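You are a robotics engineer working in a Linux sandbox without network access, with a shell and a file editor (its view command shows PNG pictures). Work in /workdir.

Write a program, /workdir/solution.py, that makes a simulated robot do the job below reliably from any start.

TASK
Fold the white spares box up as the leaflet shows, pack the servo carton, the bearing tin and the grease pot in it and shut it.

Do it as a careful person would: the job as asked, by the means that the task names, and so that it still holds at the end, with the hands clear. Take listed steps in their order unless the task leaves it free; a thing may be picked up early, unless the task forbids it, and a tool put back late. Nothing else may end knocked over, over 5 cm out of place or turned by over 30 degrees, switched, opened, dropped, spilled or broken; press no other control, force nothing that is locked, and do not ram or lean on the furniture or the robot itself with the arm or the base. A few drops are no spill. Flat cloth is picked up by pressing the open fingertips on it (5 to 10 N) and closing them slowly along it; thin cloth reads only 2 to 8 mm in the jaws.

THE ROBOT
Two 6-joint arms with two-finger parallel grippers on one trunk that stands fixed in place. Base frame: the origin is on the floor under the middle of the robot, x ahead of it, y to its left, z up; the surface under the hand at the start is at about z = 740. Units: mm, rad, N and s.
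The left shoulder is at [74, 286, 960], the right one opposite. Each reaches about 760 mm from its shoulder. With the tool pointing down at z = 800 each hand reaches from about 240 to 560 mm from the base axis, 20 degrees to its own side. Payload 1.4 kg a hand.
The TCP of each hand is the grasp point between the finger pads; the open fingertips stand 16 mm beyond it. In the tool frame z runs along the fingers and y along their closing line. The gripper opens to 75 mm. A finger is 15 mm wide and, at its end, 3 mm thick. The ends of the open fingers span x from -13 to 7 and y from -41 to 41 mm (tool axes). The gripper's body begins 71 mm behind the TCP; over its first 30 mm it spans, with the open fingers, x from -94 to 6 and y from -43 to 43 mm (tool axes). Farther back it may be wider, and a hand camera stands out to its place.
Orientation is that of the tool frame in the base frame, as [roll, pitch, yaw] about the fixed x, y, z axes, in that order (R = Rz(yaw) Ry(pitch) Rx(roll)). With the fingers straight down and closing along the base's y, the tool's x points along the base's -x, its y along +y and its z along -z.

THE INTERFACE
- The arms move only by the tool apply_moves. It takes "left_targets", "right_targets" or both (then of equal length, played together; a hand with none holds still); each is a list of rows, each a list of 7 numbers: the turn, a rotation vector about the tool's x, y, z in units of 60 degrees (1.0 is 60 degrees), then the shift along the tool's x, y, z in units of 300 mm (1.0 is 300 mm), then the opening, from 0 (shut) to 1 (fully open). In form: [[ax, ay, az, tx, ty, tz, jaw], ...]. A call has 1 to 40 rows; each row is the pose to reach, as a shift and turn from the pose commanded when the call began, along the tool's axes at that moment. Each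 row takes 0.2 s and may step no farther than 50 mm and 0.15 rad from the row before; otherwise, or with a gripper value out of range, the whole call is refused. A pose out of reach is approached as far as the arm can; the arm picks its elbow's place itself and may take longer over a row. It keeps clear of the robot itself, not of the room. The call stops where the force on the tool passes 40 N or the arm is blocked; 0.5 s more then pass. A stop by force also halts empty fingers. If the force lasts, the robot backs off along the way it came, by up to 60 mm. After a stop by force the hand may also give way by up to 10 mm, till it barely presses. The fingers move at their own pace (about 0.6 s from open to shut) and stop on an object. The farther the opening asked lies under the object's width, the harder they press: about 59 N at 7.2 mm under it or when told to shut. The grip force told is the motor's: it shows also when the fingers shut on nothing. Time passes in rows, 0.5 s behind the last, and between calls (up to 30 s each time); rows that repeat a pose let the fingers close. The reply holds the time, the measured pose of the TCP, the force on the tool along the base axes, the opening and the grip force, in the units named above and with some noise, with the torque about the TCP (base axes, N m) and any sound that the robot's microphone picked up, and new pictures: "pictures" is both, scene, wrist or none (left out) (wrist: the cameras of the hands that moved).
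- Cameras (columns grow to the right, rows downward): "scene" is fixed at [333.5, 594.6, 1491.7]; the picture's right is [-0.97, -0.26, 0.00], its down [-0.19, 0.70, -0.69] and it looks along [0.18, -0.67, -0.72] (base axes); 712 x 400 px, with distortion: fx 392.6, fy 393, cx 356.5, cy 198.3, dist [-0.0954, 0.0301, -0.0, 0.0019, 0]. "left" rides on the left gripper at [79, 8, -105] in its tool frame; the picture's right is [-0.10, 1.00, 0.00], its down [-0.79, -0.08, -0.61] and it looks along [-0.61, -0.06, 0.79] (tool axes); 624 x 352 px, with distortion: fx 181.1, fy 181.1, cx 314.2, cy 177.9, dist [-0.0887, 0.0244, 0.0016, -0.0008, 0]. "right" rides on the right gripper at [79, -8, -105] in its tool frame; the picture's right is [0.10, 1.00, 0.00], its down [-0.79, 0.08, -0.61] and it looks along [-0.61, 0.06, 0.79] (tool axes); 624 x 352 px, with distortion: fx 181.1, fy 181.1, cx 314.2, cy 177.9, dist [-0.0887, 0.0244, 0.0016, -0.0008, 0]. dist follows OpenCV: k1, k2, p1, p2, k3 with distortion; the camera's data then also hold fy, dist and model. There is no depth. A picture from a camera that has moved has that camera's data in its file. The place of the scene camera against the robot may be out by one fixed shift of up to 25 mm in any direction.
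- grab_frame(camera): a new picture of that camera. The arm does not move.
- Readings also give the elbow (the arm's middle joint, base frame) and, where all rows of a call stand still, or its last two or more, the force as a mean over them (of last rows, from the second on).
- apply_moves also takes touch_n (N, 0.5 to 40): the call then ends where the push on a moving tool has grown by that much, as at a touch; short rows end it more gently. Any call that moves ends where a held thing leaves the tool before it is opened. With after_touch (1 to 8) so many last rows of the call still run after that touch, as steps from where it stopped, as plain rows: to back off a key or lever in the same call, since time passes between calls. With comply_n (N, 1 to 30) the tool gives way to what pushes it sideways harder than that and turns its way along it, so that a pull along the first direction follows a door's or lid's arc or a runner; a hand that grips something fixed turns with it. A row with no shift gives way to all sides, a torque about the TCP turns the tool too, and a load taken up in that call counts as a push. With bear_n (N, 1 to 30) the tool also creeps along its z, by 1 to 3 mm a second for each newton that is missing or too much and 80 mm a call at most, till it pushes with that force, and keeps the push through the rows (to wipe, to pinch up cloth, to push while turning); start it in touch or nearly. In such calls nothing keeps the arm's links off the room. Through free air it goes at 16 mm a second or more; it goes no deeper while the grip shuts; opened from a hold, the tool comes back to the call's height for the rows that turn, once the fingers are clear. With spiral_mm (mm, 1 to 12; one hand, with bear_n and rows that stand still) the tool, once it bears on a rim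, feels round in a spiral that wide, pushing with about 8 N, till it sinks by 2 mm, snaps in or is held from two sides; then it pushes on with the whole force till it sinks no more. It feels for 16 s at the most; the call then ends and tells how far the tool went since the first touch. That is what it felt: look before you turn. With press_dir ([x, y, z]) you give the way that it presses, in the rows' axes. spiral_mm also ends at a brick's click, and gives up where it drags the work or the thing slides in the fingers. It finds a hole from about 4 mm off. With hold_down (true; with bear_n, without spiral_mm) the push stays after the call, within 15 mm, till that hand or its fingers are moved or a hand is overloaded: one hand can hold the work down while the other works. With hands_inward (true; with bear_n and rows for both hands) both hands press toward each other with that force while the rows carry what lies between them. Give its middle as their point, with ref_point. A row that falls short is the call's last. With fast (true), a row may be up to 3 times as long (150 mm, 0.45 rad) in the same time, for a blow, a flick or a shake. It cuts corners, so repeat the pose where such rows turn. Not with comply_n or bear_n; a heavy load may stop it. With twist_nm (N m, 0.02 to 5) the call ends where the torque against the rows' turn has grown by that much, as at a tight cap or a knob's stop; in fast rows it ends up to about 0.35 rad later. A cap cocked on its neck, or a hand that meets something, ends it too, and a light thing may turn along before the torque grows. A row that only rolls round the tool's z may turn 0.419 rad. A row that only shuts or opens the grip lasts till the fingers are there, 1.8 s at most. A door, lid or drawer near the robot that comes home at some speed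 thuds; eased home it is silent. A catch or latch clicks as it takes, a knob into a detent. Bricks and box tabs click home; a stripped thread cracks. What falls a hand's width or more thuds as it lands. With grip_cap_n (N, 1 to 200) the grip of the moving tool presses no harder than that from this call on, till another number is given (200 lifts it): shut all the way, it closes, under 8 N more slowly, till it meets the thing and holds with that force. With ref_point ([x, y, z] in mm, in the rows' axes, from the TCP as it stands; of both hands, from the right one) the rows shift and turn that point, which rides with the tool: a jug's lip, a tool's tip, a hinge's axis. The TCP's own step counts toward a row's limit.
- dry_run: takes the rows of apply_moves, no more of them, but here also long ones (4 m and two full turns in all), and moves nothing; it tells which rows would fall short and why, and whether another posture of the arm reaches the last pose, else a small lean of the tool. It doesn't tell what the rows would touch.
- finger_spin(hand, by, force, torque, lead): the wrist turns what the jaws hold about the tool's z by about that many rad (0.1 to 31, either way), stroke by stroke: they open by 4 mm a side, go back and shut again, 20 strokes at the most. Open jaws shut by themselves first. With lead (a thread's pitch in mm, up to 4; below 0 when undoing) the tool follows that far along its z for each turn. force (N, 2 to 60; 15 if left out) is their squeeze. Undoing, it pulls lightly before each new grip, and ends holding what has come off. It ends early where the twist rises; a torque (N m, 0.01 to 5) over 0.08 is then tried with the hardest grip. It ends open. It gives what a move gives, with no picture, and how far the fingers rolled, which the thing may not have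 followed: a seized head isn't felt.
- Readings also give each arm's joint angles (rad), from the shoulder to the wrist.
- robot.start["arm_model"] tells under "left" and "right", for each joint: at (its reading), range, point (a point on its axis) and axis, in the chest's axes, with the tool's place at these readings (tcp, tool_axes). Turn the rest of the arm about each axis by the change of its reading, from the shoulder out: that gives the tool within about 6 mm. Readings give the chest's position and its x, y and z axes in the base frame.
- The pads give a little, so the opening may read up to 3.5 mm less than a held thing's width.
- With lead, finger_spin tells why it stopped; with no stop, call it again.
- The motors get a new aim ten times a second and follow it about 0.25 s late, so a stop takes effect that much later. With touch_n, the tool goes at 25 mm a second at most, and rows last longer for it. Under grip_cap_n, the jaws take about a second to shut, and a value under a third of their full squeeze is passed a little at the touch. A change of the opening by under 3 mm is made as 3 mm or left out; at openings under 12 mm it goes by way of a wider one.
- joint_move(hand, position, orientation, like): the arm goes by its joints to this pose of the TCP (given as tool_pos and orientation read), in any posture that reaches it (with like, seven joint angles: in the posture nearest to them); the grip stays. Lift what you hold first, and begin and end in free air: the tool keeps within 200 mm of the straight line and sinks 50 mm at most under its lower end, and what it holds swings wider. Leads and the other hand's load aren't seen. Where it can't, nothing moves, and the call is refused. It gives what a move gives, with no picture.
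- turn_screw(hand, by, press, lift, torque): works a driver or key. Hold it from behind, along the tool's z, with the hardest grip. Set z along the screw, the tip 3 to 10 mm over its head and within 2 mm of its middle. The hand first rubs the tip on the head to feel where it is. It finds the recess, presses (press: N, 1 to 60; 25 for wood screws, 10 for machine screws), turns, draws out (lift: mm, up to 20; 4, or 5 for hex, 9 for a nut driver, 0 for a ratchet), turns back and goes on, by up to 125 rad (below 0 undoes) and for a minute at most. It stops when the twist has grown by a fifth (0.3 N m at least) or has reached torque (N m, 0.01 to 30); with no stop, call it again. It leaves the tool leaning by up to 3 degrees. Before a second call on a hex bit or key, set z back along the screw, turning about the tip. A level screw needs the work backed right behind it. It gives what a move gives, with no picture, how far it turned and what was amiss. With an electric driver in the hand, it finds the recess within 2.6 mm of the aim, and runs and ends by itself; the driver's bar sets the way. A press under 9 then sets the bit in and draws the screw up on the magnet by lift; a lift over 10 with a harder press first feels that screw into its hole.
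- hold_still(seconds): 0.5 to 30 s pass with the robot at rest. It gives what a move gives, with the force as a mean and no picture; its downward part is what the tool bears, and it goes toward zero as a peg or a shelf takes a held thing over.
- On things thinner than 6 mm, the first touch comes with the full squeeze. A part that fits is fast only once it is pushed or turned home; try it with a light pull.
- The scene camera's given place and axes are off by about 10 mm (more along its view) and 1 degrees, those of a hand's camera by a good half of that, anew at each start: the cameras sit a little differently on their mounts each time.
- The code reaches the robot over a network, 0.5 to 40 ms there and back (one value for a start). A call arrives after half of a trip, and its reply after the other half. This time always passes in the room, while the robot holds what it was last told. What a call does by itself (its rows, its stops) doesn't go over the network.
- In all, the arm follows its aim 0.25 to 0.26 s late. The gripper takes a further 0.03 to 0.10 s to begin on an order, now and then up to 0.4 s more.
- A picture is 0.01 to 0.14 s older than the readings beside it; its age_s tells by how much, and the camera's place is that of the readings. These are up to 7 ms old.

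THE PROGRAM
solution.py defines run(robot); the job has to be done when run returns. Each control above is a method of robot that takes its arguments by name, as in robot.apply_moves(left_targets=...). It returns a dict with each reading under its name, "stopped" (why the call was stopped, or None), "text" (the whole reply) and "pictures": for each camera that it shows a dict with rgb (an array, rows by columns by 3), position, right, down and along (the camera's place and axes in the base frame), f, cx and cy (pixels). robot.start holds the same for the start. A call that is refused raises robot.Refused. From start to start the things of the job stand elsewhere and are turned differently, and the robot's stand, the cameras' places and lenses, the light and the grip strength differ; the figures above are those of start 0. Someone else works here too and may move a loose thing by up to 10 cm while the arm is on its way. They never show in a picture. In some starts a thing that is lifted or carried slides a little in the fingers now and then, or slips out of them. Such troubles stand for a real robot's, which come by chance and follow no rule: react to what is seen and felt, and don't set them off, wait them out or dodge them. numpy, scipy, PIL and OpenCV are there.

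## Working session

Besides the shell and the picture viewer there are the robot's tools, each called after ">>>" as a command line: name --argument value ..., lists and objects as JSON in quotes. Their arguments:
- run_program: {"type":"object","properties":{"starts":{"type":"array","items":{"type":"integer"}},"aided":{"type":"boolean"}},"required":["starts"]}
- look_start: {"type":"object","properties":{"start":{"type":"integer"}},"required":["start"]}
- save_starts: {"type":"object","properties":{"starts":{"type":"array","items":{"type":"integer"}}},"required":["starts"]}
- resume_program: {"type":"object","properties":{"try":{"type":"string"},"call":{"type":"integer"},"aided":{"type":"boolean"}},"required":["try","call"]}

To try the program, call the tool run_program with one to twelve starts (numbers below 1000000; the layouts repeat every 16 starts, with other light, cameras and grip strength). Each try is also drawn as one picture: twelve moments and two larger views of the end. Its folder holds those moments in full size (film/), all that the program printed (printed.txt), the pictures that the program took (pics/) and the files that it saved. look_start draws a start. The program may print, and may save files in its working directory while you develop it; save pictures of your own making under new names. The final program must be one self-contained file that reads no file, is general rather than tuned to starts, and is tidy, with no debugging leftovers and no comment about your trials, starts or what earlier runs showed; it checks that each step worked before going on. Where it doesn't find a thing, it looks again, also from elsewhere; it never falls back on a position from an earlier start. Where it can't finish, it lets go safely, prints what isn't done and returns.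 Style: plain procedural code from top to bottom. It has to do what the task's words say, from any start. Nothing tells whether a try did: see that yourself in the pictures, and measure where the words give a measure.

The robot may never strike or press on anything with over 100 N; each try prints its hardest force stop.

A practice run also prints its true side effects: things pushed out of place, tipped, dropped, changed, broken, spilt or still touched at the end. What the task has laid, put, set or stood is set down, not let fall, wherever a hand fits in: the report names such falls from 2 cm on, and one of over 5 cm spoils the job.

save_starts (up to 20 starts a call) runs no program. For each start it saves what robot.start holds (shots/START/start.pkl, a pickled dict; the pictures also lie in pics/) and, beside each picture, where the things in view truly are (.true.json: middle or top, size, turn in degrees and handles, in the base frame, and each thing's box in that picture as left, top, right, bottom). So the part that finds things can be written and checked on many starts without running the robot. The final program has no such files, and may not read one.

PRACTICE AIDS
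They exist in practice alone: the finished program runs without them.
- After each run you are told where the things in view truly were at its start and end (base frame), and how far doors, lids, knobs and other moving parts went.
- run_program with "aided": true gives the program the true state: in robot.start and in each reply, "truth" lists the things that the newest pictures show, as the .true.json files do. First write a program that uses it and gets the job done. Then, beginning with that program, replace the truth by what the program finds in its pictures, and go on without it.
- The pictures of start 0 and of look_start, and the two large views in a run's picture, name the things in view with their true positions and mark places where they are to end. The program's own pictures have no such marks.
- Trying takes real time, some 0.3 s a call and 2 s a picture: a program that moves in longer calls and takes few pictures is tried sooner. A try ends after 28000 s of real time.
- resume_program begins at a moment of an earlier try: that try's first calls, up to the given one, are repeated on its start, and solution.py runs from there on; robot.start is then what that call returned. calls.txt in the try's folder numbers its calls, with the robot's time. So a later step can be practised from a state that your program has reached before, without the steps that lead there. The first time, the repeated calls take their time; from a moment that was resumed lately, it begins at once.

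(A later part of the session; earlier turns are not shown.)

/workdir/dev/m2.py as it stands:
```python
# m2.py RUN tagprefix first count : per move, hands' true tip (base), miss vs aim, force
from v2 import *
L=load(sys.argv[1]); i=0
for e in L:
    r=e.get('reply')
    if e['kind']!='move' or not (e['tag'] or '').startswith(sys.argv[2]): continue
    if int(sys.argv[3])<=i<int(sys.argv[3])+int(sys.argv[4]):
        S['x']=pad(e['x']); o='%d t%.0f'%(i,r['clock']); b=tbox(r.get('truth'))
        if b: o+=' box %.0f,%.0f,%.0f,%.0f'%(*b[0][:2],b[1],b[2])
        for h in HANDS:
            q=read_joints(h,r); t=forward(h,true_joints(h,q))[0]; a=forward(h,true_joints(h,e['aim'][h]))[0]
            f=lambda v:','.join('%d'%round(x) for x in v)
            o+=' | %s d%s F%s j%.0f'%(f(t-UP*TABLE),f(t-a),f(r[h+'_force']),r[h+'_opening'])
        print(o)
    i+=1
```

```bash
cd /workdir; cat src/e_fold.py
```

```text
# -------------------------------------------------------------- folding the body

def nip(hand, crease, way, length, heading, lean):
    """Raise a flat panel a little: one finger presses behind its crease, the other grips its cut edge and tips it up."""
    way, axes = vec(*way, 0), plan_frame()[1]
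    spin = np.cross(axes @ way, UP)

    def pose(inner, tilt, width, jaw, z=CARD, down=0.0, lift=0.0):
        c, s = way2(tilt)
        tip, tool, _, _ = at(*(vec(*crease, z + s * width / 2) + way * (inner + c * width / 2)), heading, lean)
        return tip, rot(spin * np.radians(tilt)) @ tool, jaw, np.r_[-UP * down, spin * c * width / 2 * (down + 2 * lift)]

    inner = length + 8 - JAW
    come_over(hand, raised(pose(inner, -2, JAW, JAW), 75))
    move({hand: [pose(inner, -2, JAW, JAW, 12), pose(inner, -2, JAW, JAW), pose(inner, -2.3, JAW, JAW, CARD, 16, -6)]})
    move({hand: [pose(inner, -2.3, JAW - 8, 0, CARD, 16, -6)]}, rest=4, grip_cap_n=6)
    move({hand: [pose(inner, -2.3, JAW - 8, 0, CARD, 25, -6)]})
    move({hand: [pose(inner, -2.3, JAW - 8, 0, CARD, 25, -6)]}, rest=1, grip_cap_n=15)
    width = opening(hand)
    inner = min((fingers(hand, pad) - vec(*crease, 0)) @ way for pad in (-1, 1))
    tsay("  shut w%.1f in%.1f F%s" % (width, inner, ints(S["reply"][hand + "_force"] @ axes)))  #D
    if width > length:
        edges = [length * way2(degrees) + vec(width - length, -CARD) for degrees in (15, 30, 44)]
        move({hand: [pose(inner, np.degrees(np.arctan2(up, out)), np.hypot(up, out), 0, CARD, 25, 5) for out, up in edges]}, step=6)
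        tsay("  up w%.1f" % opening(hand))  #D
    move({hand: [(*aimed_pose(hand)[:2], JAW, np.zeros(3))]}, grip_cap_n=200)
    lift_off(hand, height=75)


def bend_over(hand, other, name, crease, way, length, heading, lean, moment, end, seconds=0):
    """Get under a panel's raised edge and bend it to an angle from which it springs back to about upright."""
    way, lever, angle = vec(*way, 0), length - 15, fold(name)
    edge, below = length * way2(angle) - vec(0, 3)

    def pose(out, z, inward=0.0, up=0.0):
        return at(*(vec(*crease, z) + way * out), heading, lean, 0, UP * up - way * inward)

    def finger():
        place = fingers(hand) - vec(*crease, 0)
        return place @ way, place[2]

    def spot(degrees):
        c, s = way2(degrees)
        if degrees < 90:
            return off + length * c, max(length * s - np.interp(degrees, (72, 90), (below, 15)), 3)
        return off + lever * c, lever * s + 1.5 - 1.5 * c

    def push(degrees, effort):
        c, s = way2(degrees)
        reach, along = np.interp(degrees, (75, 95), (length, lever)), np.interp(degrees, (35, 70), (2.5, 0.7))
        return effort / reach * vec(s, c) + along * vec(c, -s)

    travel({hand: [pose(max(edge, 0) + 13, 75)]})
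    move({hand: [pose(max(edge, 0) + 13, 3), pose(edge, 3, 2.5)]}, step=10, rest=1)
    expect(name, angle, 30)
    off = np.clip(finger()[0] - edge, -3, 7)
    tsay("  touch %s off %.1f" % (ints(finger()), off))  #D
    effort, aim, lift = 0.45 * moment, angle, 0.0
    for _ in range(20):
        aim = min(max(angle + 18, aim), end)
        braced(hand, other, pose(*spot(aim), *push((angle + aim) / 2, effort) + vec(0, lift)))
        out, z = finger() - vec(off, 0)
        angle = np.degrees(max(np.arccos(np.clip(out / length, -1, 1)) * (out > 0), np.arctan2(z - 1.5, out) % (2 * np.pi)))
        expect(name, max(fold(name), 0.65 * (min(angle, end) - 12)), 0)
        tsay("  aim %.0f m%.0f l%.1f got %.0f %s" % (aim, effort, lift, angle, ints([out, z])))  #D
        if angle > end - 6 or np.hypot(out, z) > length + 4:
            break
        if 30 < angle < 70:
            below = np.clip(length * way2(angle)[1] - z, 9, 16)
        effort = np.clip(effort + 1.6 * (aim - angle - 4), 0.3 * moment, 1.5 * moment)
        lift = np.clip(lift + 0.2 * (spot(aim)[1] - z), -3, 4) if angle < 60 else lift / 2
    if seconds:
        S["robot"].hold_still(seconds=seconds)
    braced(hand, other, pose(*spot(min(angle, end))))
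    move({hand: [pose(*spot(a)) for a in (130, 90) if a < angle]
          + [pose(spot(min(angle, 60))[0] + 8, spot(min(angle, 90))[1]), pose(edge + 8 if angle < 90 else off + 28, 80)]}, step=10)
    travel({hand: [standing_by(hand)]})
    lift_off(other)


def fold_side(side):
    hand, other = S["hands"][::side]
    name, crease, way = panel("side", side), (91.5 * side, min(52 * side, 0)), (side, 0)
    if fold(name) < 13:
        expect(name, 17, 15)
        nip(hand, crease, way, 50.5, -90 * side, (0, -10 if side > 0 else 15))
    else:
        hold(other, *((-50, -25, -85, (8, 26)) if side > 0 else (55, -37, -70, (-14, -22))))
        bend_over(hand, other, name, crease, way, 50.5, -90 if side > 0 else 82, (-8 * side, -12 * side), 215, 148, 3)
        for ear in ("front ear", "back ear"):
            expect(panel(ear, side), -6, 8)


def fold_ear(hand, side, end):
    """Start an ear with a twist between the fingers, which spares its wall, and push it round."""
    name, wall = panel("back ear" if end > 0 else "front ear", side), panel("side", side)
    hinge, angle = 91.5 + 42 / np.tan(np.radians(fold(wall))), fold(name)
    first = -85 if side < 0 and end < 0 else -90 * end
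    pad = side * np.sign(tool_axes(first)[0, 1])

    def pose(degrees, force=0.0, jaw=36, lever=47, z=33, pad=pad):
        c, s = way2(degrees)
        return at((hinge - lever * s) * side, (70.7 + lever * c) * end, z, first + side * end * np.clip(1.25 * degrees, 0, 65),
                  (0, -8 * end), jaw, (-force * side * c, -force * end * s, 0), pad)

    expect(name, 80, 21)
    expect(wall, fold(wall), 7)
    if angle < 40:
        travel({hand: [pose(angle, 0, 54, 38, 85, 0)]})
        move({hand: [pose(angle, 0, 54, 38, pad=0)]})
        move({hand: [pose(angle, 0, 9, 38, pad=0)] * 3 + [pose(a, 0, 9, 38, pad=0) for a in np.linspace(angle, 52, 4)]}, step=12, rest=1)
        tsay("  twisted")  #D
        move({hand: [pose(56, 1.2, 9, 40), pose(62, 1.2, 22, 43), pose(68, 1.2)]}, step=6)
    else:
        travel({hand: [pose(angle - 20, z=85)]})
        move({hand: [pose(angle - 20), pose(68, 1.2)]}, step=15)
    angle, effort = 68, 1.2
    for _ in range(10):
        aim = min(angle + 24, 130)
        move({hand: [pose(aim, effort)]}, step=10, rest=1)
        x, y, _ = fingers(hand, pad)
        angle = np.degrees(np.arctan2(hinge - x * side, y * end - 70.7)) % 360
        tsay("    aim %.0f got %.0f effort %.1f" % (aim, angle, effort))  #D
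        if angle > 125:
            break
        effort = np.clip(effort + 0.064 * (aim - angle), 0, 3)
    move({hand: [pose(120), pose(95), pose(65), pose(65, z=85)]})


def ear_angles(end):
    return [fold(panel("back ear" if end > 0 else "front ear", side)) for side in (-1, 1)]


def fold_ears(end):
    hand, other = S["hands"][::end]
    hold(other, -12, -45 * end, 0, (0, 28 * end))
    for side, angle in zip((-1, 1), ear_angles(end)):
        if angle < 62:
            fold_ear(hand, side, end)
    travel({hand: [standing_by(hand)]})
    lift_off(other)


def front_chain(front, top, inner, length):
    """Where (y, z) a point of the inner wall lies for these folds."""
    return vec(-74.1, 1.5) + vec(-1, 1) * (50.9 * way2(front) + 7 * way2(front + top) + length * way2(front + top + inner))


def curl():
    return fold("top") + fold("inner")


def front_edge():
    return front_chain(fold("front"), fold("top"), fold("inner"), 48.5)


def lift_front_edge():
    expect("top", 5, 4)
    expect("inner", 15, 15)
    nip(S["hands"][1], (-25, -125), (0, -1), 55.5, 0, (0, 0))


def raise_front():
    """Get under the free edge of the front, and swing the front wall up against the ears."""
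    other, hand = S["hands"]
    y, z = front_edge()
    if z < 13:
        return lift_front_edge()

    def lifted(degrees):
        (c, s), lean = way2(degrees), np.interp(degrees, (20, 65), (28, 14))
        y, z = vec(-74.1 - 104 * c, 104 * s) + 18 * way2(lean - 90) - 2 * way2(lean)
        return at(-6, y, max(z, 3), 0, (0, lean), 0, (0, 3.7, 2 * c))

    hold(other, -14, 25, 0, (0, -25))
    for name, degrees, spread in (("front", 43, 25), ("top", 10, 7), ("inner", fold("inner"), 12)):
        expect(name, degrees, spread)
    first = np.degrees(np.arctan2(z, -74.1 - y))
    travel({hand: [at(-6, y - 30, max(z + 20, 70), 0, (0, 28))]})
    move({hand: [at(-6, y - 22, max(z - 22, 3), 0, (0, 28)), at(-6, y + 2, max(z - 22, 3), 0, (0, 28), 0, (0, 1, 0))]}, step=12)
    steer(hand, [lifted(a) for a in (22, 35, 50, 65, 82, 97) if a > first], 7, 2)
    move({hand: [at(-6, y, z, 0, (0, 14)) for y, z in ((-80, 88), (-125, 85), (-135, 125))]}, step=15)
    lift_off(other)
    for side in (-1, 1):
        for name in (panel("side", side), panel("front ear", side)):
            expect(name, fold(name), 6)


def crease_top():
    """Clamp the inner wall straight right down to the top's outer crease and swing it inward, so that this crease gives."""
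    other, hand = S["hands"]

    def pose(wall, slope, jaw=0.0, down=0.0, forward=0.0, out=-2.0):
        y, z = front_chain(wall, 0, 0, -7) + out * way2(180 - slope)
        return placed(vec(-6, y, z), about("x", 90 - slope) @ tool_axes(0, (10, 0)), jaw, (0, forward, -down))

    wall = fold("front")
    y, z = front_edge() - front_chain(wall, 0, 0, -7)
    first = np.degrees(np.arctan2(z, -y))
    hold(other, -14, 145, 0, (0, -22))
    travel({hand: [pose(wall, first, 44, out=72)]})
    move({hand: [pose(wall, first, 44)]}, step=15)
    move({hand: [pose(wall, first)]}, rest=4, grip_cap_n=200)
    if not 1 < opening(hand) < 10:
        raise Trouble("the fingers did not get the inner wall")
    tsay("  clamped %s j%.1f" % (ints(fingers(hand)), opening(hand)))  #D
    expect("front", wall, 15)
    expect("inner", fold("inner"), 12)
    if np.hypot(*fingers(hand)[1:] - front_chain(0, 0, 0, -57.9)) > 54.5:
        raise Trouble("the fingers did not get down to the top's crease")
    for name, degrees, spread in (("front", 42, 0), ("top", 46, 6), ("inner", 14, 12)):
        expect(name, degrees, spread)
    push = 3.5
    for slope in (max(first, 72), 88, 105, 122):
        for _ in range(3):
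            # The front wall is kept low, or it would swing up in place of the crease.
            c, s = way2(wall)
            move({hand: [pose(28, slope, 0, push * c, -push * s)]}, step=10, rest=1)
            y, z = fingers(hand)[1:] - front_chain(0, 0, 0, -57.9)
            wall = np.degrees(np.arctan2(z, -y))
            push = np.clip(push + 0.08 * (wall - 24), 3.5, 7.5)
            tsay("  %d wall %d r%.1f push %.1f j%.1f" % (slope, wall, np.hypot(y, z), push, opening(hand)))  #D
            if wall < 44:
                break
    move({hand: [pose(50, 115, 0, 2, 1), pose(68, 118, 0, 2, 2), pose(82, 122, 0, 2, 3)]}, step=10, rest=1)
    tsay("  up %s j%.1f" % (ints(fingers(hand)), opening(hand)))  #D
    move({hand: [pose(65, 112), pose(44, 100)]}, step=10)
    move({hand: [pose(44, 100, 36)]}, rest=2)
    move({hand: [pose(44, 100, 36, out=75)]})
    lift_off(other)


def right_side(side):
    """Push a side wall that has sagged outward upright again."""
    other, hand = S["hands"]
    name = panel("side", side)
    out = 96 + 42 / np.tan(np.radians(fold(name)))

    def pose(x, z, force=0.0):
        return at(x * side, -40, z, 0 if side > 0 else 70, (-4 * side, 10), 0, (-force * side, 0, 0))

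    hold(other, -36 if side > 0 else -16, 40, 0, (0, -30))
    expect(name, 82, 7)
    travel({hand: [pose(out + 12, 125)]})
    move({hand: [pose(out + 12, 40)]})
    steer(hand, [pose(94, 40, 3)], 3, 2)
    move({hand: [pose(out + 6, 40), pose(out + 6, 125)]}, step=15)
    lift_off(other)


def rolled():
    return fold("front") > 78 and curl() > 160


def roll_front():
    """Bend the inner wall over the ears and down, and squeeze it to the front wall so that its tabs find their slots."""
    other, hand = S["hands"]
    wall, bend = fold("front"), curl()

    def pose(wall, bend, lever, forward=0.0, down=0.0, wide=False, off=0):
        """One fingertip on the inner wall, the other behind the front wall."""
        slope, lean = wall + bend, np.interp(wall + bend, (175, 245), (34, 3))
        y, z = front_chain(wall, 0.65 * bend, 0.35 * bend, lever) - (1.5 + off) * way2(90 - slope)
        jaw = (vec(y + 74.1, z - 1.5) @ way2(90 - wall) + 1.5) / np.sin(np.radians(wall + lean))
        return at(-6, y, z, 0, (0, lean), 48 if wide else jaw, (0, forward, -down), 1)

    hold(other, -14, 30, 0, (0, -28))
    first = pose(wall, bend, 23, wide=True, off=18)
    travel({hand: [raised(first, 125)]})
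    move({hand: [first]}, grip_cap_n=14)
    for name, degrees, spread in (("front", 45, 15), ("top", 48, 6), ("inner", fold("inner") + 20, 25)):
        expect(name, degrees, spread)
    stations = ((50, 72, 1.8, 0.7), (65, 78, 2.6, 1.2), (80, 85, 3.2, 2))
    steer(hand, [pose(a, max(b, bend + 2), 23, forward, down, True) for a, b, forward, down in stations if a > wall], 4, 1)
    for _ in range(3):
        # With the inner wall eased, the ears slip out from under it.
        steer(hand, [pose(88, 82, 31, 3.8, 1)], 3.5, 2)
        steer(hand, [pose(88, 95, 36, 2.5, 3.5), pose(88, 110, 37, 2, 5), pose(88, 124, 37, 2, 6)], 4, 2)
        if fingers(hand, 1)[2] < 43:
            break
        move({hand: [pose(88, 100, 36, 3, 3)]}, step=8)
    steer(hand, [pose(88, 137, 37, 2, 4.5), pose(89, 150, 37, 2, 3)], 4, 2)
    if fingers(hand, 1)[2] > 33 or opening(hand) > S["jaw"][hand] + 6:
        raise Trouble("the inner wall did not go down")
    lift_off(other)
    travel({other: [standing_by(other)]})
    move({hand: [at(-6, -65, 13, 0, (0, 0), 26, -UP)]}, step=6, rest=1)
    close_front()


def close_front():
    """Squeeze the inner wall to the front wall, and tip the hand so that the inner finger drives the tabs into their slots."""
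    hand = S["hands"][1]

    def pose(jaw, down=0.0, lean=0.0):
        return at(-6, -69.5 - 0.4 * lean, 13 - 0.1 * lean, 0, (0, -lean), jaw, (0, 0, -down))

    for _ in range(4):
        move({hand: [pose(26)]}, step=6, rest=1, grip_cap_n=200)
        move({hand: [pose(0)]}, rest=7, grip_cap_n=45)
        tsay("  %s j%.1f g%.0f" % (ints(fingers(hand)), opening(hand), S["reply"][hand + "_grip_force"]))  #D
        if not 11 < opening(hand) < 22:
            break
    if not 6 < opening(hand) < 11.5:
        raise Trouble("the inner wall did not close up to the front wall")
    for lean, down, grip in ((10, 9, 25), (20, 11, 25), (20, 3, 8)):
        move({hand: [pose(0, down, lean)]}, step=6, rest=2, grip_cap_n=grip)
        tsay("  lean %d %s j%.1f g%.0f" % (np.degrees(np.arcsin(-hand_pose(hand)[1][:, 2] @ plan_frame()[1][:, 1])), ints(fingers(hand)), opening(hand), S["reply"][hand + "_grip_force"]))  #D
    move({hand: [pose(0, 0, 20)]})
    move({hand: [pose(40, 0, 20)]}, rest=2, grip_cap_n=200)
    move({hand: [pose(40, 0, 8)] + [at(-6, -71, z, 0, (0, 0), JAW) for z in (18, 19, 20, 40, 85)]}, step=20)
    may_spring_back()
    for name, degrees in (("front", 90), ("top", 82), ("inner", 97)):
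        know(name, degrees)
    for side in (-1, 1):
        expect(panel("side", side), 89, 3)
        expect(panel("front ear", side), 90, 1)


def locked():
    """Whether the front stands rolled and its tabs were heard to click, or have stood several tries."""
    return rolled() and (S["clicks"] > 1 or S["presses"] > 3)


def lock_front():
    """Roll the front; then press on it till its tabs click home, and squeeze it again if they don't."""
    hand = S["hands"][1]
    if not rolled():
        return roll_front()
    travel({hand: [at(-6, -71, 72, 0)]})
    for down in (5, 16, 25):
        move({hand: [at(-6, -71, 56, 0, (0, 0), 0, (0, 0, -down))]}, step=6, rest=2)
        tsay("  %s" % ints(fingers(hand)))  #D
    S["presses"] += 1
    lift_off(hand)
    if S["clicks"] < 2:
        move({hand: [at(-6, -70, z, 0, (0, 0), 40) for z in (85, 30)]})
        close_front()


def front_grip(x, z, jaw, turn, down=0.0, lean=0, place=None):
    return at(x, -70.6, z, turn, (lean, 0), jaw, (0, 0, -down), frame=plan_frame(place))


def pinch_front(x, down=0.0, lean=0, turn=None):
    """Take the rolled front wall between the fingers."""
    hand = S["hands"][1]
    if turn is None:
        turn = min((0, 180), key=lambda turn: wrist_turn(hand, front_grip(x, 22, 0, turn)))
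    travel({hand: [front_grip(x, 85, 45, turn, 0, lean)]})
    move({hand: [front_grip(x, 22, 45, turn, 0, lean)]})
    move({hand: [front_grip(x, 22, 5, turn, 0, lean)]}, rest=4)
    if not 5.5 < opening(hand) < 16:
        raise Trouble("the fingers did not get the front wall")
    if down:
        move({hand: [front_grip(x, 21, 5, turn, down, lean)]})


def press_ears():
    """Bend the back ears right round to their walls, so that they stay clear of the back crease."""
    hand, other = S["hands"]
    pinch_front(0, 10, 20)
    for side, angle in zip((-1, 1), ear_angles(1)):
        def pose(degrees, force=0.0, z=30):
            c, s = way2(degrees)
            return at((91.5 - 43 * s) * side, 70.7 + 43 * c, z, -90, (6 * side, -39), 0, (-force * side * c, -force * s, 0))

        if angle < 90:
            expect(panel("back ear", side), 95, 15)
            travel({hand: [pose(angle - 35, z=85)]})
            move({hand: [pose(angle - 35), pose(70, 0.3), pose(100, 1), pose(125, 1.6), pose(150, 2.2), pose(168, 3.5)]}, step=10, rest=20)
            tsay("  pressed %s" % ints(fingers(hand)))  #D
            move({hand: [pose(150), pose(120), pose(95), pose(70), pose(65, z=85)]}, step=15)
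    travel({hand: [standing_by(hand)]})
    let_go(other)


def slide_box(goal, x=0):
    """Slide and turn the box by its front wall, as far toward a place as the wrist turns."""
    hand, start, change = S["hands"][1], S["x"][PLACE], way_to(goal)
    places = [start + f * change for f in np.linspace(0, 1, 9)]
    counts = {turn: np.cumprod([wrist_turn(hand, front_grip(x, 23, 5, turn, place=place)) < 102 for place in places]).sum()
              for turn in (0, 180)}
    turn = max(counts, key=counts.get)
    pinch_front(x, turn=turn)
    loosen_box(12, 5)
    move({hand: [front_grip(x, 23, 5, turn, place=place) for place in places[:counts[turn]]]}, step=15, rest=1)
    S["x"][PLACE] = places[counts[turn] - 1]
    let_go(hand)
```

```bash
cd /workdir/dev; python v2.py 70_start41 | tr '|' '\n' | tail -14 | cut -c1-200; python ser.py 070_start41 "raise the back" 0 22 B lid BE+ BE- S+ S- | cut -c1-200; cat ser.py
```

```text
 fold up side wall -1: 45l 46r 47l 48r 
 lift the edge of the front: 49l 50r 51l 52r 
 fold in the ears 1: 53l 54r 
 fold in the ears -1: 55l 56r 
 raise the front: 57l 58r 
 crease the top of the front: 59l 60r 61l 62r 
 roll the front over and lock it: 63l 64r 
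 press the back ears in: 65l 66r 
 slide the box over: 67l 68r 
 raise the back wall: 69l 70r 71l 72r 73l 74r 
 lay the lid down: 75l 76r 
 fold the flap: 77l 78r 79l 80r 
 raise the lid: 81l 82r 83l 84r 85l 86r 87l 88r 89l 90r 91l 92r 93l 94r 95l 96r 97l 98r 99l 100r 101l 102r 103l 104r 105l 106r 107l 108r 109l 110r 111l 112r 
 exc: 113l 114r 115s 
0 m t703 389,-63,0,0 B-0? lid0 BE+100? BE-100 S+89 S-89 j75,45 z120,84
1 m t704 389,-63,0,0 B-0? lid0 BE+100 BE-100 S+89 S-89 j75,45 z120,22
2 m t706 389,-62,-1,0 B-0? lid0 BE+100 BE-100 S+89 S-89 j75,9 z120,19
3 m t708 389,-62,-1,0 B0 lid0? BE+100 BE-100 S+89 S-89 j0,9 z84,19
4 m t710 389,-67,0,9 B0? lid-0 BE+100 BE-100 S+89 S-89 j0,9 z11,20
5 m t712 390,-81,-1,7 B0? lid2 BE+100? BE-100? S+89 S-89 j0,9 z9,20
6 m t714 390,-86,-1,0 B0? lid9 BE+100? BE-100? S+89 S-89 j0,9 z12,19
7 m t717 388,-79,-1,0 B0? lid58 BE+100? BE-100? S+89 S-89 j0,9 z155,18
8 m t718 389,-78,-1,0 B0? lid73 BE+100? BE-100? S+89 S-89 j0,9 z165,18
9 m t719 389,-78,-1,0 B0? lid73 BE+100? BE-100? S+89 S-89 j0,9 z164,18
10 m t721 389,-78,-1,0 B0? lid83 BE+100? BE-100? S+89 S-89 j0,9 z161,18
11 m t722 389,-78,-1,0 B0? lid93 BE+100? BE-100? S+89 S-89 j0,9 z152,18
12 m t727 389,-76,-1,0 B10 lid93? BE+100 BE-100 S+89 S-89 j0,9 z220,19
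13 m t728 389,-67,0,0 B10 lid93? BE+100 BE-100 S+89 S-89 j0,9 z221,20
14 m t729 389,-67,0,0 B10 lid93? BE+100 BE-100 S+89 S-89 j0,30 z221,20
15 m t731 389,-67,0,0 B10 lid93? BE+100 BE-100 S+89 S-89 j0,30 z221,84
16 m t732 389,-67,0,0 B10? lid41 BE+100 BE-100 S+89 S-89 j75,74 z201,135
17 s t0 389,-67,0,0 B10? lid41 BE+100 BE-100 S+89 S-89
18 s t0 389,-67,0,0 B10? lid41 BE+100 BE-100 S+89 S-89
19 m t738 389,-67,0,0 B10 lid41? BE+100 BE-100 S+89 S-89 j75,45 z200,85
20 m t740 389,-67,0,0 B10 lid41? BE+100 BE-100 S+89 S-89 j75,45 z200,20
21 m t741 389,-68,-1,0 B10 lid41? BE+100 BE-100 S+89 S-89 j75,9 z200,19
# ser.py RUN tagprefix first count names...: truth time series of moves within a tag
import pickle,sys,numpy as np,glob
N={'S-':'left side','S+':'right side','FE-':'left front ear','FE+':'right front ear','BE-':'left back ear','BE+':'right back ear','F':'front wall','T':'wall top','I':'inner wall','B':'back wall','lid':'lid','flap':'lid flap','W-':'left lid wing','W+':'right lid wing'}
L=pickle.load(open(glob.glob('../runs/*%s/log.pkl'%sys.argv[1])[0],'rb'))['log']; T={}; i=0; box=''
for n,e in enumerate(L):
    r=e.get('reply')
    if not r: continue
    seen=set()
    for t in r.get('truth',[]):
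        if 'now' in t: T[t['name'][17:]]=t['now']; seen.add(t['name'][17:])
        if t['name']=='white spares box': box='%.0f,%.0f,%.0f,%.0f'%(*t['centre'][:2],t['yaw'],t['tilt'])
    if e['tag'] and e['tag'].startswith(sys.argv[2]):
        if int(sys.argv[3])<=i<int(sys.argv[3])+int(sys.argv[4]):
            o=' '.join('%s%.0f%s'%(k,T[N[k]],'' if N[k] in seen else '?') for k in sys.argv[5:])
            if 'right_opening' in r: o+=' j%.0f,%.0f z%.0f,%.0f'%(r['left_opening'],r['right_opening'],r['left_tool_pos'][2]-756,r['right_tool_pos'][2]-756)
            print(i,e['kind'][0],'t%.0f'%r.get('clock',0),box,o)
        i+=1
```

```bash
cd /workdir/dev; cat v2.py | head -50; python v2.py 70_start41 67,68,69,70,81,82 | tail -1 | cut -c1-100
```

```text
# loads src/*.py into this namespace + helpers for logged runs
import sys,pickle,glob,os,time
import numpy as np,cv2
np.set_printoptions(precision=1,suppress=True,linewidth=170)
for _f in sorted(glob.glob('/workdir/src/[a-y]_*.py')): exec(compile(open(_f).read(),_f,'exec'))
note=lambda *a,**k:None
NAMES={'left side':'side-','right side':'side+','left front ear':'front ear-','right front ear':'front ear+','left back ear':'back ear-','right back ear':'back ear+','front wall':'front','wall top':'top','inner wall':'inner','back wall':'back','lid':'lid','lid flap':'flap','left lid wing':'wing-','right lid wing':'wing+'}
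def tangles(tr): return {NAMES[t['name'][17:]]:t['now'] for t in tr or [] if 'now' in t and t['name'][17:] in NAMES}
def tbox(tr):
    for t in tr or []:
        if t['name']=='white spares box': return t['centre'],t['yaw'],t['tilt']
def rundir(n=None):
    ds=sorted(glob.glob('/workdir/runs/*'),key=lambda d:int(os.path.basename(d).split('_')[0]))
    return ds[-1] if n in(None,'-') else [x for x in ds if str(n) in (os.path.basename(x).lstrip('0'),os.path.basename(x).lstrip('0').split('_')[0])][0]
def pad(x):
    if x.shape[0]==STATES: return x.copy()
    if x.ndim==1: return np.r_[x,np.zeros(6)]
    c=np.eye(STATES); c[:-6,:-6]=x; return c
def load(n=None):
    D=pickle.load(open(rundir(n)+'/log.pkl','rb')); S.update(D['S']); S['x']=pad(S['x']); S['cov']=pad(S['cov']); return D['log']
def shots(L):
    out=[]; last=None; ang={}
    for i,e in enumerate(L):
        if 'reply' in e and 'left_tool_pos' in e['reply']: last=e['reply']
        if 'reply' in e: ang.update(tangles(e['reply'].get('truth')))
        if e['kind']=='snap':
            s=dict(e['shot']); s.update(i=i,k=len(out),tag=e['tag'],x0=pad(e['x']),cov0=pad(e['cov']),truth=e['reply'].get('truth'),ang=dict(ang))
            if 'jaws' not in s: s['joints']={h:read_joints(h,last) for h in HANDS}; s['jaws']={h:last[h+'_opening'] for h in HANDS}
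            s['x1']=None
            for f in L[i+1:i+5]:
                if f['kind']=='fit': s['x1']=pad(f['x']); break
                if f['kind']!='snap': break
            out.append(s)
    return out
def dev(s):
    if 'level' not in s: S['x']=s['x0'].copy(); develop(s)
    return s
def draw(s,x=None,z=1,crop=None,gamma=.75,mask=False):
    dev(s); im=(255*(s['rgb']/255.)**gamma).astype(np.uint8)
    if mask: im[cv2.morphologyEx(s['robot'],cv2.MORPH_GRADIENT,np.ones((2,2)))>0]=(0,128,255)
    im=cv2.resize(im,None,fx=z,fy=z,interpolation=cv2.INTER_CUBIC if z>1 else cv2.INTER_AREA)
    if x is not None:
        v=outline(s,x)
        for p,g in zip(v['pixels'],edge_peaks(s,v,1)[1].max(1,initial=0)>.2): cv2.circle(im,tuple(np.round(((p+.5)*z-.5)*16).astype(int)),12,(0,200,0) if g else (255,0,0),-1,shift=4)
    if crop is not None: im=im[int(crop[1]*z):int(crop[3]*z),int(crop[0]*z):int(crop[2]*z)].copy()
    if s['camera']!='scene': im=im[::-1,::-1].copy()
    cv2.putText(im,'%s %s'%(s.get('k',''),s['tag'] or ''),(4,14),0,.45,(255,255,0),1)
    return im
def sheet(ims,cols,name='a'):
    h=max(i.shape[0] for i in ims); w=max(i.shape[1] for i in ims); rows=-(-len(ims)//cols)
```

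View /workdir/pics/a.png

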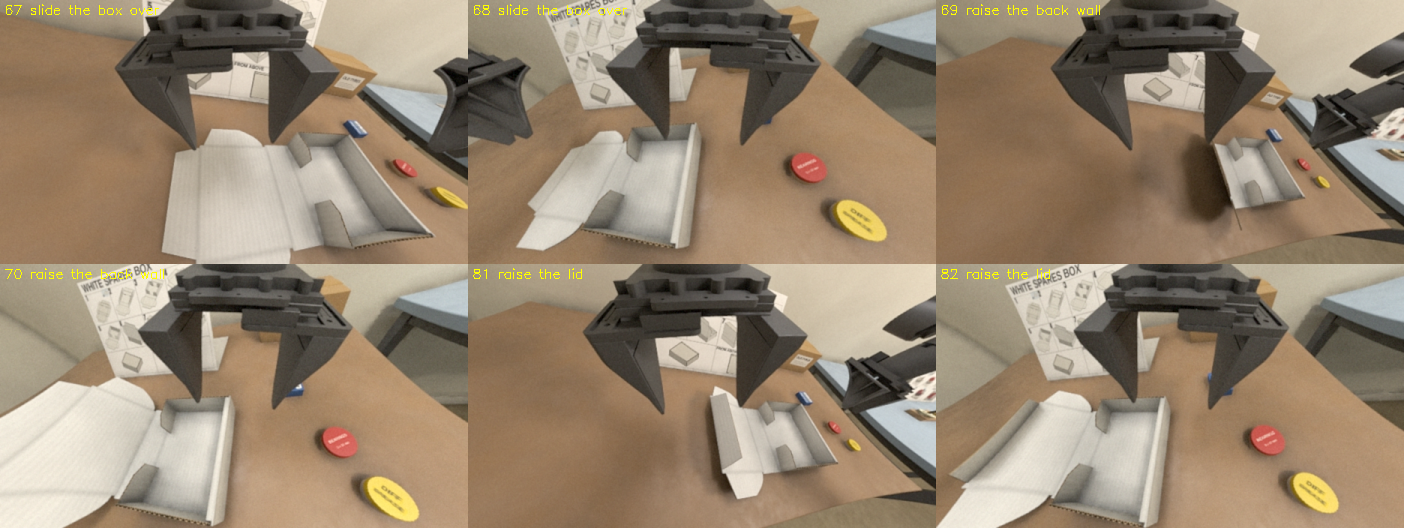

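```bash
cd /workdir/dev; for s in 33 34 35 36 37 38 39 43 44 45 47; do echo == $s; python ser.py 070_start$s "raise the back" 3 11 B lid | cut -d' ' -f1,4,5,6,8 | tr '\n' ';'; echo; done; python m2.py 70_start41 "raise the back" 0 14 | cut -c1-200
```

```text
== 33
3 395,-49,1,0 B-0 lid0? z80,23;4 395,-53,1,9 B-0? lid-0 z10,26;5 397,-67,1,7 B-0? lid2 z7,25;6 396,-73,1,0 B-0? lid9 z10,21;7 396,-66,1,0 B-0? lid22 z154,21;8 396,-66,1,0 B-0? lid21 z163,21;9 396,-65,1,0 B-0? lid20 z160,21;10 396,-65,1,0 B-0? lid20 z156,21;11 396,-65,1,0 B-0? lid19 z149,21;12 396,-64,1,0 B35 lid19? z218,21;13 395,-57,1,0 B34 lid19? z218,23;
== 34
3 397,-62,-1,0 B-0 lid0? z89,22;4 397,-66,0,9 B-0? lid-0 z18,24;5 400,-82,-1,7 B-0? lid2 z16,23;6 399,-87,-1,0 B-0? lid10 z20,21;7 398,-82,0,0 B-0? lid26 z166,21;8 398,-82,0,0 B-0? lid25 z173,21;9 398,-82,0,0 B-0? lid24 z170,21;10 398,-82,0,0 B-0? lid23 z161,21;11 398,-80,-1,0 B33 lid23? z226,21;12 398,-70,-1,0 B31 lid23? z226,23;13 398,-70,-1,0 B31 lid23? z226,23;
== 35
3 381,55,-180,0 B0 lid0? z22,79;4 382,59,-180,9 B0? lid-0 z24,8;5 383,75,-179,6 B0? lid2 z23,6;6 382,79,-180,0 B0? lid9 z20,9;7 381,75,-179,0 B0? lid26 z20,158;8 381,74,-179,0 B0? lid25 z20,167;9 381,74,-179,0 B0? lid25 z20,166;10 382,74,-180,0 B0? lid24 z20,160;11 382,74,-180,0 B0? lid24 z20,161;12 382,73,-180,0 B0? lid23 z20,157;13 381,72,-180,0 B34 lid23? z20,220;
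== 36
3 388,-60,-1,0 B-0 lid0? z81,22;4 388,-63,0,9 B-0? lid-0 z8,22;5 390,-78,-1,7 B-0? lid1 z6,22;6 389,-82,-1,0 B-0? lid10 z11,21;7 388,-78,0,0 B-0? lid19 z155,21;8 388,-78,0,0 B-0? lid18 z162,21;9 388,-78,0,0 B-0? lid18 z162,21;10 388,-78,0,0 B-0? lid17 z155,21;11 388,-78,0,0 B-0? lid16 z150,21;12 388,-76,0,0 B35 lid16? z216,21;13 387,-67,0,0 B34 lid16? z216,22;
== 37
3 375,-57,0,0 B0 lid0? z88,18;4 375,-61,0,10 B0? lid-0 z16,19;5 377,-75,0,7 B0? lid2 z9,18;6 376,-78,0,0 B0? lid10 z14,19;7 375,-72,0,0 B0? lid25 z153,18;8 375,-71,0,0 B0? lid24 z159,18;9 375,-71,0,0 B0? lid23 z157,18;10 375,-71,0,0 B0? lid22 z152,18;11 375,-71,0,0 B0? lid22 z146,18;12 375,-69,0,0 B34 lid22? z220,18;13 374,-61,0,0 B33 lid22? z220,19;
== 38
3 379,-60,0,0 B0 lid0? z90,19;4 380,-62,0,9 B0? lid-0 z18,20;5 383,-77,-1,7 B0? lid2 z14,20;6 382,-82,0,0 B0? lid10 z19,20;7 381,-74,0,0 B0? lid34 z158,19;8 381,-74,0,0 B0? lid33 z165,19;9 381,-74,0,0 B0? lid33 z163,19;10 381,-73,0,0 B0? lid32 z159,19;11 381,-73,0,0 B0? lid31 z151,19;12 381,-72,0,0 B31 lid31? z225,19;13 380,-65,0,0 B30 lid31? z225,20;
== 39
3 399,-56,0,0 B-0 lid0? z79,22;4 399,-60,1,9 B-0? lid-0 z5,23;5 401,-74,0,8 B-0? lid1 z3,23;6 399,-79,0,0 B-0? lid10 z7,21;7 398,-74,0,0 B-0? lid23 z152,21;8 398,-74,0,0 B-0? lid22 z161,21;9 398,-74,0,0 B-0? lid22 z160,21;10 398,-74,0,0 B-0? lid21 z159,21;11 398,-74,0,0 B-0? lid20 z151,21;12 398,-68,1,0 B34 lid20? z216,21;13 398,-63,0,0 B33 lid20? z216,22;
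== 43
3 404,60,-180,0 B0 lid-0? z21,82;4 403,63,180,9 B0? lid-0 z22,10;5 405,77,-180,7 B0? lid2 z22,10;6 404,82,-180,0 B0? lid10 z20,14;7 402,76,-180,0 B0? lid24 z20,162;8 402,75,-180,0 B0? lid23 z20,171;9 402,75,-180,0 B0? lid22 z20,170;10 402,75,-180,0 B0? lid22 z20,167;11 402,75,-180,0 B0? lid21 z20,160;12 402,75,-180,0 B0? lid21 z20,162;13 402,73,-180,0 B36 lid21? z20,222;
== 44
3 380,-65,-1,0 B-0 lid-0? z84,24;4 380,-67,0,9 B-0? lid-0 z12,24;5 382,-82,-1,7 B-0? lid1 z5,24;6 381,-86,0,0 B-0? lid10 z11,23;7 380,-82,0,0 B-0? lid24 z154,24;8 380,-82,0,0 B-0? lid22 z161,24;9 380,-82,0,0 B-0? lid21 z157,24;10 380,-82,0,0 B-0? lid20 z149,24;11 380,-81,0,0 B34 lid20? z217,23;12 380,-70,0,0 B32 lid20? z217,24;13 380,-70,0,0 B32 lid20? z218,24;
== 45
3 386,-66,-1,0 B-0 lid0? z85,19;4 387,-70,-1,9 B-0? lid-0 z12,19;5 389,-82,-1,7 B-0? lid1 z8,19;6 386,-87,-1,0 B-0? lid9 z13,19;7 386,-83,-1,0 B-0? lid22 z157,19;8 386,-82,-1,0 B-0? lid21 z165,19;9 386,-82,-1,0 B-0? lid20 z159,19;10 386,-82,-1,0 B-0? lid19 z152,19;11 386,-81,-1,0 B34 lid19? z220,19;12 386,-72,-2,0 B33 lid19? z220,20;13 386,-72,-2,0 B33 lid19? z220,19;
== 47
3 381,-67,-1,0 B-0 lid-0? z88,22;4 381,-69,-1,10 B-0? lid-0 z16,22;5 383,-82,-1,8 B-0? lid1 z11,22;6 381,-87,-1,0 B-0? lid10 z17,22;7 380,-82,-1,0 B-0? lid28 z161,23;8 380,-82,-1,0 B-0? lid26 z168,23;9 380,-82,-1,0 B-0? lid25 z163,23;10 380,-81,-1,0 B-0? lid24 z156,23;11 380,-80,-1,0 B33 lid24? z225,22;12 380,-72,-1,0 B32 lid24? z225,23;13 380,-72,-1,0 B32 lid24? z225,23;
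0 t703 box 389,-63,0,0 | 405,171,120 d0,1,0 F-2,0,0 j75 | 385,-131,84 d0,1,-1 F-2,-2,0 j45
1 t704 box 389,-63,0,0 | 405,171,120 d0,1,0 F-1,0,2 j75 | 384,-130,21 d-1,1,-1 F0,0,1 j45
2 t706 box 389,-62,-1,0 | 405,171,120 d0,1,0 F-2,0,-1 j75 | 382,-131,18 d-3,0,-4 F0,0,1 j9
3 t708 box 389,-62,-1,0 | 385,275,89 d-1,1,-1 F0,0,1 j0 | 382,-131,18 d-3,0,-4 F1,-1,3 j9
4 t710 box 389,-67,0,9 | 384,264,16 d-2,0,-2 F-1,0,1 j0 | 383,-138,19 d-2,-3,-2 F2,1,0 j9
5 t712 box 390,-81,-1,7 | 390,200,13 d4,11,-3 F1,6,0 j0 | 384,-150,19 d-1,-15,-3 F0,-2,2 j9
6 t714 box 390,-86,-1,0 | 388,191,17 d2,9,-3 F2,6,0 j0 | 383,-153,18 d-2,-21,-3 F-2,-7,4 j9
7 t717 box 388,-79,-1,0 | 384,55,157 d-1,-3,-1 F0,1,-1 j0 | 382,-146,18 d-3,-14,-3 F-3,-3,4 j9
8 t718 box 389,-78,-1,0 | 384,17,167 d-1,-5,3 F-1,1,0 j0 | 382,-146,18 d-3,-14,-3 F-1,-4,5 j9
9 t719 box 389,-78,-1,0 | 386,18,166 d0,-3,2 F-2,2,0 j0 | 382,-145,18 d-3,-14,-3 F-2,-5,4 j9
10 t721 box 389,-78,-1,0 | 384,-5,163 d-2,0,0 F-3,2,1 j0 | 382,-145,18 d-3,-14,-3 F-1,-4,5 j9
11 t722 box 389,-78,-1,0 | 384,-26,153 d-1,2,-4 F-2,1,0 j0 | 382,-145,18 d-3,-13,-3 F-3,-4,5 j9
12 t727 box 389,-76,-1,0 | 386,204,224 d0,0,-1 F-1,-1,-2 j0 | 382,-144,18 d-3,-12,-3 F-2,-3,5 j9
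13 t728 box 389,-67,0,0 | 386,204,224 d0,0,-1 F0,0,0 j0 | 382,-135,19 d-3,-3,-2 F0,-1,0 j9
```

```bash
cd /workdir; cat src/d_ready.py
```

```text
# --------------------------------------------------------------- getting ready

def measure(shot):
    """Learn a camera's and its arm's errors from a picture of the flat blank."""
    fresh = shot["camera"] not in S["white"]
    for searching in (True,) if fresh else (False, True):
        prior, cov = belief()
        start = prior.copy()
        if searching:
            start[PLACE] = find_box(shot, range(-44, 45, 4) if S["white"] else range(-180, 180, 4))
        if searching and (not fresh or np.abs(start - prior)[PLACE].max() > 55):
            prior[PLACE] = start[PLACE]
            cov[PLACE, PLACE] += np.square([60, 60, 0.3])
        x, cov, matches, points = refine([shot], start, prior, cov, (24, 16, 10, 6, 4, 3, 3))
        note("fit", None, x=x); say("  measure", shot["camera"][0], searching, matches, points, ints(x[PLACE] * (1, 1, 57.3)))  #D
        if matches > max(60, 0.55 * points):
            S["x"], S["cov"] = x, cov
            if fresh:
                learn_white(shot)
            return True
    return False


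def find_blank():
    """Find the flat blank in the scene camera's picture, and plan where to work on it."""
    shot = snap("scene")
    if not measure(shot):
        park(*HANDS)
        shot = snap("scene")
        if not measure(shot):
            raise Trouble("the flat box was not found")
    S["mirror"] = 1 if np.cos(S["x"][BOX + 5]) > 0 else -1
    S["hands"], S["stage"] = HANDS[::S["mirror"]], "body"
    nearest, farthest = blank_points(S["x"][PLACE])[:, 0].min(), free_depth(shot)
    depth = np.clip(nearest + 100, 385, 400)
    S["blank place"] = table_place(min(depth, farthest - 178), 30, 20)
    S["body place"] = table_place(min(396, farthest - 143), 30, 20)
    S["lid place"] = table_place(min(depth, farthest - 140), -60, 0)
    S["shut place"] = table_place(min(depth - 18, farthest - 140), 0, -90)
    S["tuck depth"] = min(440, farthest - 92)
    say("plan", ints(vec(nearest, farthest)), [ints(S[k + " place"] * (1, 1, 57.3)) for k in ("blank", "body", "lid", "shut")])  #D


def blank_points(place):
    """Points all over the flat blank, lying at a place."""
    points = np.vstack([EDGE_PLACE, corners((-45, 0, 45), range(-140, 260, 40), (0,))])
    return (points @ rot(UP * place[2]).T)[:, :2] + place[:2]


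def hover(aside, height):
    """Hold both hands over the blank, so far to either side of its middle."""
    x, y = blank_points(S["x"][PLACE]).mean(0)
    travel({hand: [over(hand, max(x, 350), y + aside * SIDE[hand], height)] for hand in HANDS})


def learn_mounts():
    """Look past the open fingers till two pictures with different backgrounds agree on where their tips are."""
    seen = {hand: [] for hand in HANDS}
    for aside, height in ((190, 170), (150, 160), (225, 180), (170, 110), (210, 100), (150, 85), (245, 120)):
        hover(aside, height)
        for shot in [snap(hand) for hand in seen]:
            hand, tips = shot["camera"], find_fingertips(shot)
            if tips is not None:
                same = [other for other in seen[hand] if np.abs(other - tips).max() < 1]
                seen[hand].append(tips)
                if same:
                    fit_mount(shot, (tips + same[0]) / 2)
                    say("  mount", hand, len(seen[hand]), ints(S["x"][ARM[hand] + 12:ARM[hand] + 15]))  #D
                    del seen[hand]
        if not seen:
            return
    raise Trouble("the hand cameras do not show the fingertips")


def meet_blank():
    """Let both hand cameras find the blank."""
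    for height in (160, 210, 260):
        hover(150, height)
        if all([measure(shot) for shot in [snap(hand) for hand in HANDS]]):
            return
    raise Trouble("the hand cameras do not find the flat box")


def survey(views):
    """Look at the flat blank from some sides, to learn where the hands truly are."""
    for hand, other in (HANDS, HANDS[::-1]):
        park(other)
        for x, y, z, turn, lean in views:
            side, (box_x, box_y) = SIDE[hand], S["x"][PLACE[:2]]
            travel({hand: [over(hand, max(box_x, 350) + x, box_y + y * side, z, turn * side, (0, lean * side))]})
            measure(snap(hand))


def drag_blank(goal):
    """Slide the blank to a place with a fingertip of each hand on it."""
    start, change, spots = S["x"][PLACE], way_to(goal), {}
    for hand, y in zip(S["hands"], (200, -155) if front_edge()[1] < 7 else (235, 0)):
        middle = at(0, y, 0, 0, frame=plan_frame(start + change / 2))[0]
        spots[hand] = (np.clip(400 - middle[0], -55, 55) if y else -10, y)

    def pose(hand, share, z, force=0.0, pull=0.0):
        point, ahead = (at(*spots[hand], z, 0, frame=plan_frame(start + f * change))[0] for f in (share, share + 0.01))
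        return (*over(hand, *point[:2], z, jaw=0)[:3], pull * unit(ahead - point) - force * UP)

    travel({hand: [pose(hand, 0, 110)] for hand in HANDS})
    move({hand: [pose(hand, 0, CARD - 2), pose(hand, 0, CARD - 2, 6)] for hand in HANDS}, rest=1)
    low = {hand: hand_pose(hand)[0][2] - TABLE for hand in HANDS}
    move({hand: [pose(hand, f, low[hand], 6, 3.5) for f in (0.03, 0.25, 0.5, 0.75, 1.05)] for hand in HANDS}, step=14, rest=1)
    lift_off(*HANDS, height=110)
    S["x"][PLACE] = start + change
    loosen_box(12, 4)


def settle_blank():
    """Bring the blank to its place, and finish measuring the arms there."""
    for _ in range(10):
        if lies_at(S["blank place"], 14, 4):
            survey([(-10, 0, 150, 0, 0), (40, 20, 70, 40, 0), (-20, -50, 70, -50, -15), (20, 40, 90, 70, -20)])
        if lies_at(S["blank place"], 18, 5):
            S["cov"][:BOX], S["cov"][:, :BOX] = 0, 0
            S["cov"][range(BOX), range(BOX)] = 1e-10
            return
        attempt("slide the flat box", drag_blank, S["blank place"])
        meet_blank()
    raise Trouble("could not move the flat box to where the hands reach it")


# -------------------------------------------------------------- the three parts

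def find_parts(names):
    """Look over the table with the right hand until these parts are found."""
    missing = list(names)
    for x, y in ((420, -230), (340, -140), (480, -320), (480, -110), (330, -330), (400, 20)):
        travel({"right": [over("right", x, y, 195)]})
        shot = snap("right")
        for name in list(missing):
            found = find_part(shot, name)
            if found is not None:
                S["parts"][name] = found[0]
                missing.remove(name)
                spotted(name, found)  #D
        if not missing:
            return
    raise Trouble("the %s was not found" % missing[0])


def inside(name, margin=0.0):
    """Whether a part lies on the box's floor, clear of where the wings and the flap go."""
    origin, axes = plan_frame()
    x, y, _ = ((part_corners(name, S["parts"][name]) - origin) @ axes).T
    return np.abs(x).max() < 81 + margin and -54 - margin < y.min() and y.max() < 68 + margin


def grasp_for(name):
    """The pose round a part that comes easily to the arm and keeps clear of the chest and of other things."""
    x, y, yaw = S["parts"][name]
    length, width = PARTS[name][:2]
    ahead, boxed = bearing("right", vec(x, y))[0], S["stage"] == "turned" and inside(name, 25)
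    others = np.vstack([part_corners(other, place) for other, place in S["parts"].items() if other != name])[:, :2]
    if S["stage"] == "turned":
        origin, axes = plan_frame()
        walls = EDGE_PLACE[EDGE_PANEL == 0] * vec(1, 0.95, 1) @ axes.T + origin
        others = np.vstack([others, walls[:, :2]])
    turns = np.arange(-90, 91, 15) if length == width else (np.degrees(yaw) - ahead + 90) % 180 - vec(270, 90, -90)
    options = []
    for turn in turns[np.abs(turns) < 104]:
        for lean in (-10, 0, 12, 24)[:2 if x > 330 else 4]:
            pose = reachable("right", over("right", x, y, 4 + CARD * boxed, turn, -lean * way2(ahead + turn), width + (14 if boxed else 22)))
            q = joints_for("right", pose, home_joints("right", pose[0]))
            solid = np.vstack(arm_parts("right", q, pose[2])[:5])
            chest = np.maximum(solid[:, 0] - 160, solid[:, 2] - 872).min()
            spots = (pose[0] + corners((5, -8, -20, -40)[:3 + boxed], (-pose[2] / 2 - 3, pose[2] / 2 + 3), (0,)) @ pose[1].T)[:, :2]
            room = np.linalg.norm(spots[:, None] - others, axis=2).min()
            cost = abs(turn) / 90 + lean / 30 + 12 * abs(pose[1][2, 1]) + max(28 - chest, 0) / 3 + max(12 - room, 0) / 2
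            options.append((cost, pose))
    return min(options, key=lambda option: option[0])[1]


def carry_part(name, point, heading, height):
    """Pick a part up, carry it just high enough and set it down at a point."""
    hand, width = "right", PARTS[name][1]
    S["fallen"].discard(name)
    past_lid = [over(hand, S["x"][BOX], S["x"][BOX + 1] - 170, height + 40)] * (S["stage"] == "turned" and not inside(name, 25))
    if past_lid:
        travel({hand: past_lid})
    for _ in range(4):
        before = S["parts"][name]
        travel({hand: [raised(grasp_for(name), 115, JAW), raised(grasp_for(name), 75, JAW)]})
        found = find_part(snap(hand), name)
        if found is None:
            find_parts([name])
            continue
        S["parts"][name] = found[0]
        spotted(name, found)  #D
        if np.hypot(*(found[0] - before)[:2]) < 15:
            break
    tip, tool, jaw, _ = grasp = grasp_for(name)
    move({hand: [raised(grasp, 58), (tip, tool, jaw, -1.5 * UP)]}, step=20)
    move({hand: [(tip, tool, 0, -UP)]}, rest=5, grip_cap_n=30)
    low, held = hand_pose(hand)[0][2] - TABLE, opening(hand)
    say("  grasp", name, held, low, ints(hand_pose(hand)[0] - tip))  #D
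    if abs(held - width + 1) > 5:
        raise Trouble("the fingers did not get the " + name)
    S["fallen"].add(name)
    goal = (point + UP * low, about("z", heading - np.degrees(np.arctan2(-tool[1, 0], -tool[0, 0]))) @ tool, 0, -3 * UP)
    origin = (vec(*tip[:2], TABLE + low), tool, 0, -3 * UP)
    way = [origin] + [(pose[0], *goal[1:]) for pose in past_lid if point[1] > pose[0][1]] + [goal]
    for way in (way, way[::-1]):
        move({hand: [raised(pose, low + height) for pose in way[:1] + way + way[-1:]] + way[-1:]}, step=25, rest=1, slips=0)
        if opening(hand) < held - 6:
            raise Trouble("the %s slipped out" % name)
        if hand_pose(hand)[0][2] < way[-1][0][2] + 10:
            break
    move({hand: [(*way[-1][:2], held + 11, -UP)]}, rest=2, grip_cap_n=200)
    S["fallen"].discard(name)
    lift_off(hand, height=height + 30)
    if way[-1] is origin:
        raise Trouble("something lay where the %s was to go" % name)
    S["parts"][name] = vec(*point[:2], np.radians(heading))


def needed_room():
    """Points of the table that the box will pass over."""
    stops = [S["x"][PLACE], S["blank place"], S["lid place"]] if S["stage"] == "body" else [S["x"][PLACE]]
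    places = [a + f * way_to(b, a) for a, b in zip(stops, stops[1:]) for f in np.linspace(0, 1, 7)]
    body = [S[key][:2] + radius * way2(angle) for key in ("lid place", "shut place")
            for angle in range(0, 360, 10) for radius in (40, 90, 130)]
    return np.vstack([blank_points(place) for place in places + [S["shut place"]]] + [body])


def well_placed(point, room, margin):
    reach = bearing("right", point)[1]
    return point[0] > 320 - margin and reach < 485 + margin and np.linalg.norm(room - point[:2], axis=1).min() > 72 - margin


def put_aside(name):
    """Move a part to the nearest spot that the box will not cover and that the hand reaches well."""
    room, here = needed_room(), S["parts"][name][:2]
    others = np.array([place[:2] for other, place in S["parts"].items() if other != name])
    spots = [spot[:2] for spot in corners(range(330, 580, 10), range(-385, -150, 10), (0,))
             if well_placed(spot, room, 0) and np.linalg.norm(others - spot[:2], axis=1).min() > 76]
    if not spots:
        raise Trouble("there is no free spot for the " + name)
    spot = min(spots, key=lambda spot: np.linalg.norm(spot - here))
    carry_part(name, vec(*spot, TABLE), bearing("right", spot)[0], 62 if S["stage"] == "turned" else 42)


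def clear_table():
    """Move the parts out of the way of the folding."""
    park("left")
    for _ in range(7):
        find_parts(PARTS)
        room = needed_room()
        names = [name for name in PARTS if not well_placed(S["parts"][name], room, 12)]
        if not names:
            return
        for name in sorted(names, key=lambda name: S["parts"][name][1]):
            if not attempt("move the %s aside" % name, put_aside, name):
                break
    raise Trouble("could not move the parts out of the way")


def check_packing():
    """Look into the box, and then over the table for what is not in it."""
    travel({"right": [at(15 * S["mirror"], 30, 150, 90 + 15 * S["mirror"], (0, 10), JAW)]})
    shot = snap("right")
    found = {name: find_part(shot, name) for name in PARTS}
    S["parts"].update({name: part[0] for name, part in found.items() if part is not None})
    [spotted(name, part) for name, part in found.items() if part is not None]  #D
    if None in found.values():
        find_parts([name for name in PARTS if found[name] is None])


def packed(name):
    """Whether a part is in the box and was set down there, not dropped."""
    return inside(name) and name not in S["fallen"]


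def pack():
    park("left")
    check_packing()
    for name, x, y in (("grease pot", 0, -22), ("bearing tin", -42, 20), ("servo carton", 42, 20)):
        if not packed(name):
            if not inside(name, 25) and not well_placed(S["parts"][name], np.zeros((1, 2)), 25):
                put_aside(name)
            carry_part(name, at(x * S["mirror"], y, CARD, 0)[0], np.degrees(S["x"][BOX + 5]) + 90, 62)
    check_packing()
```

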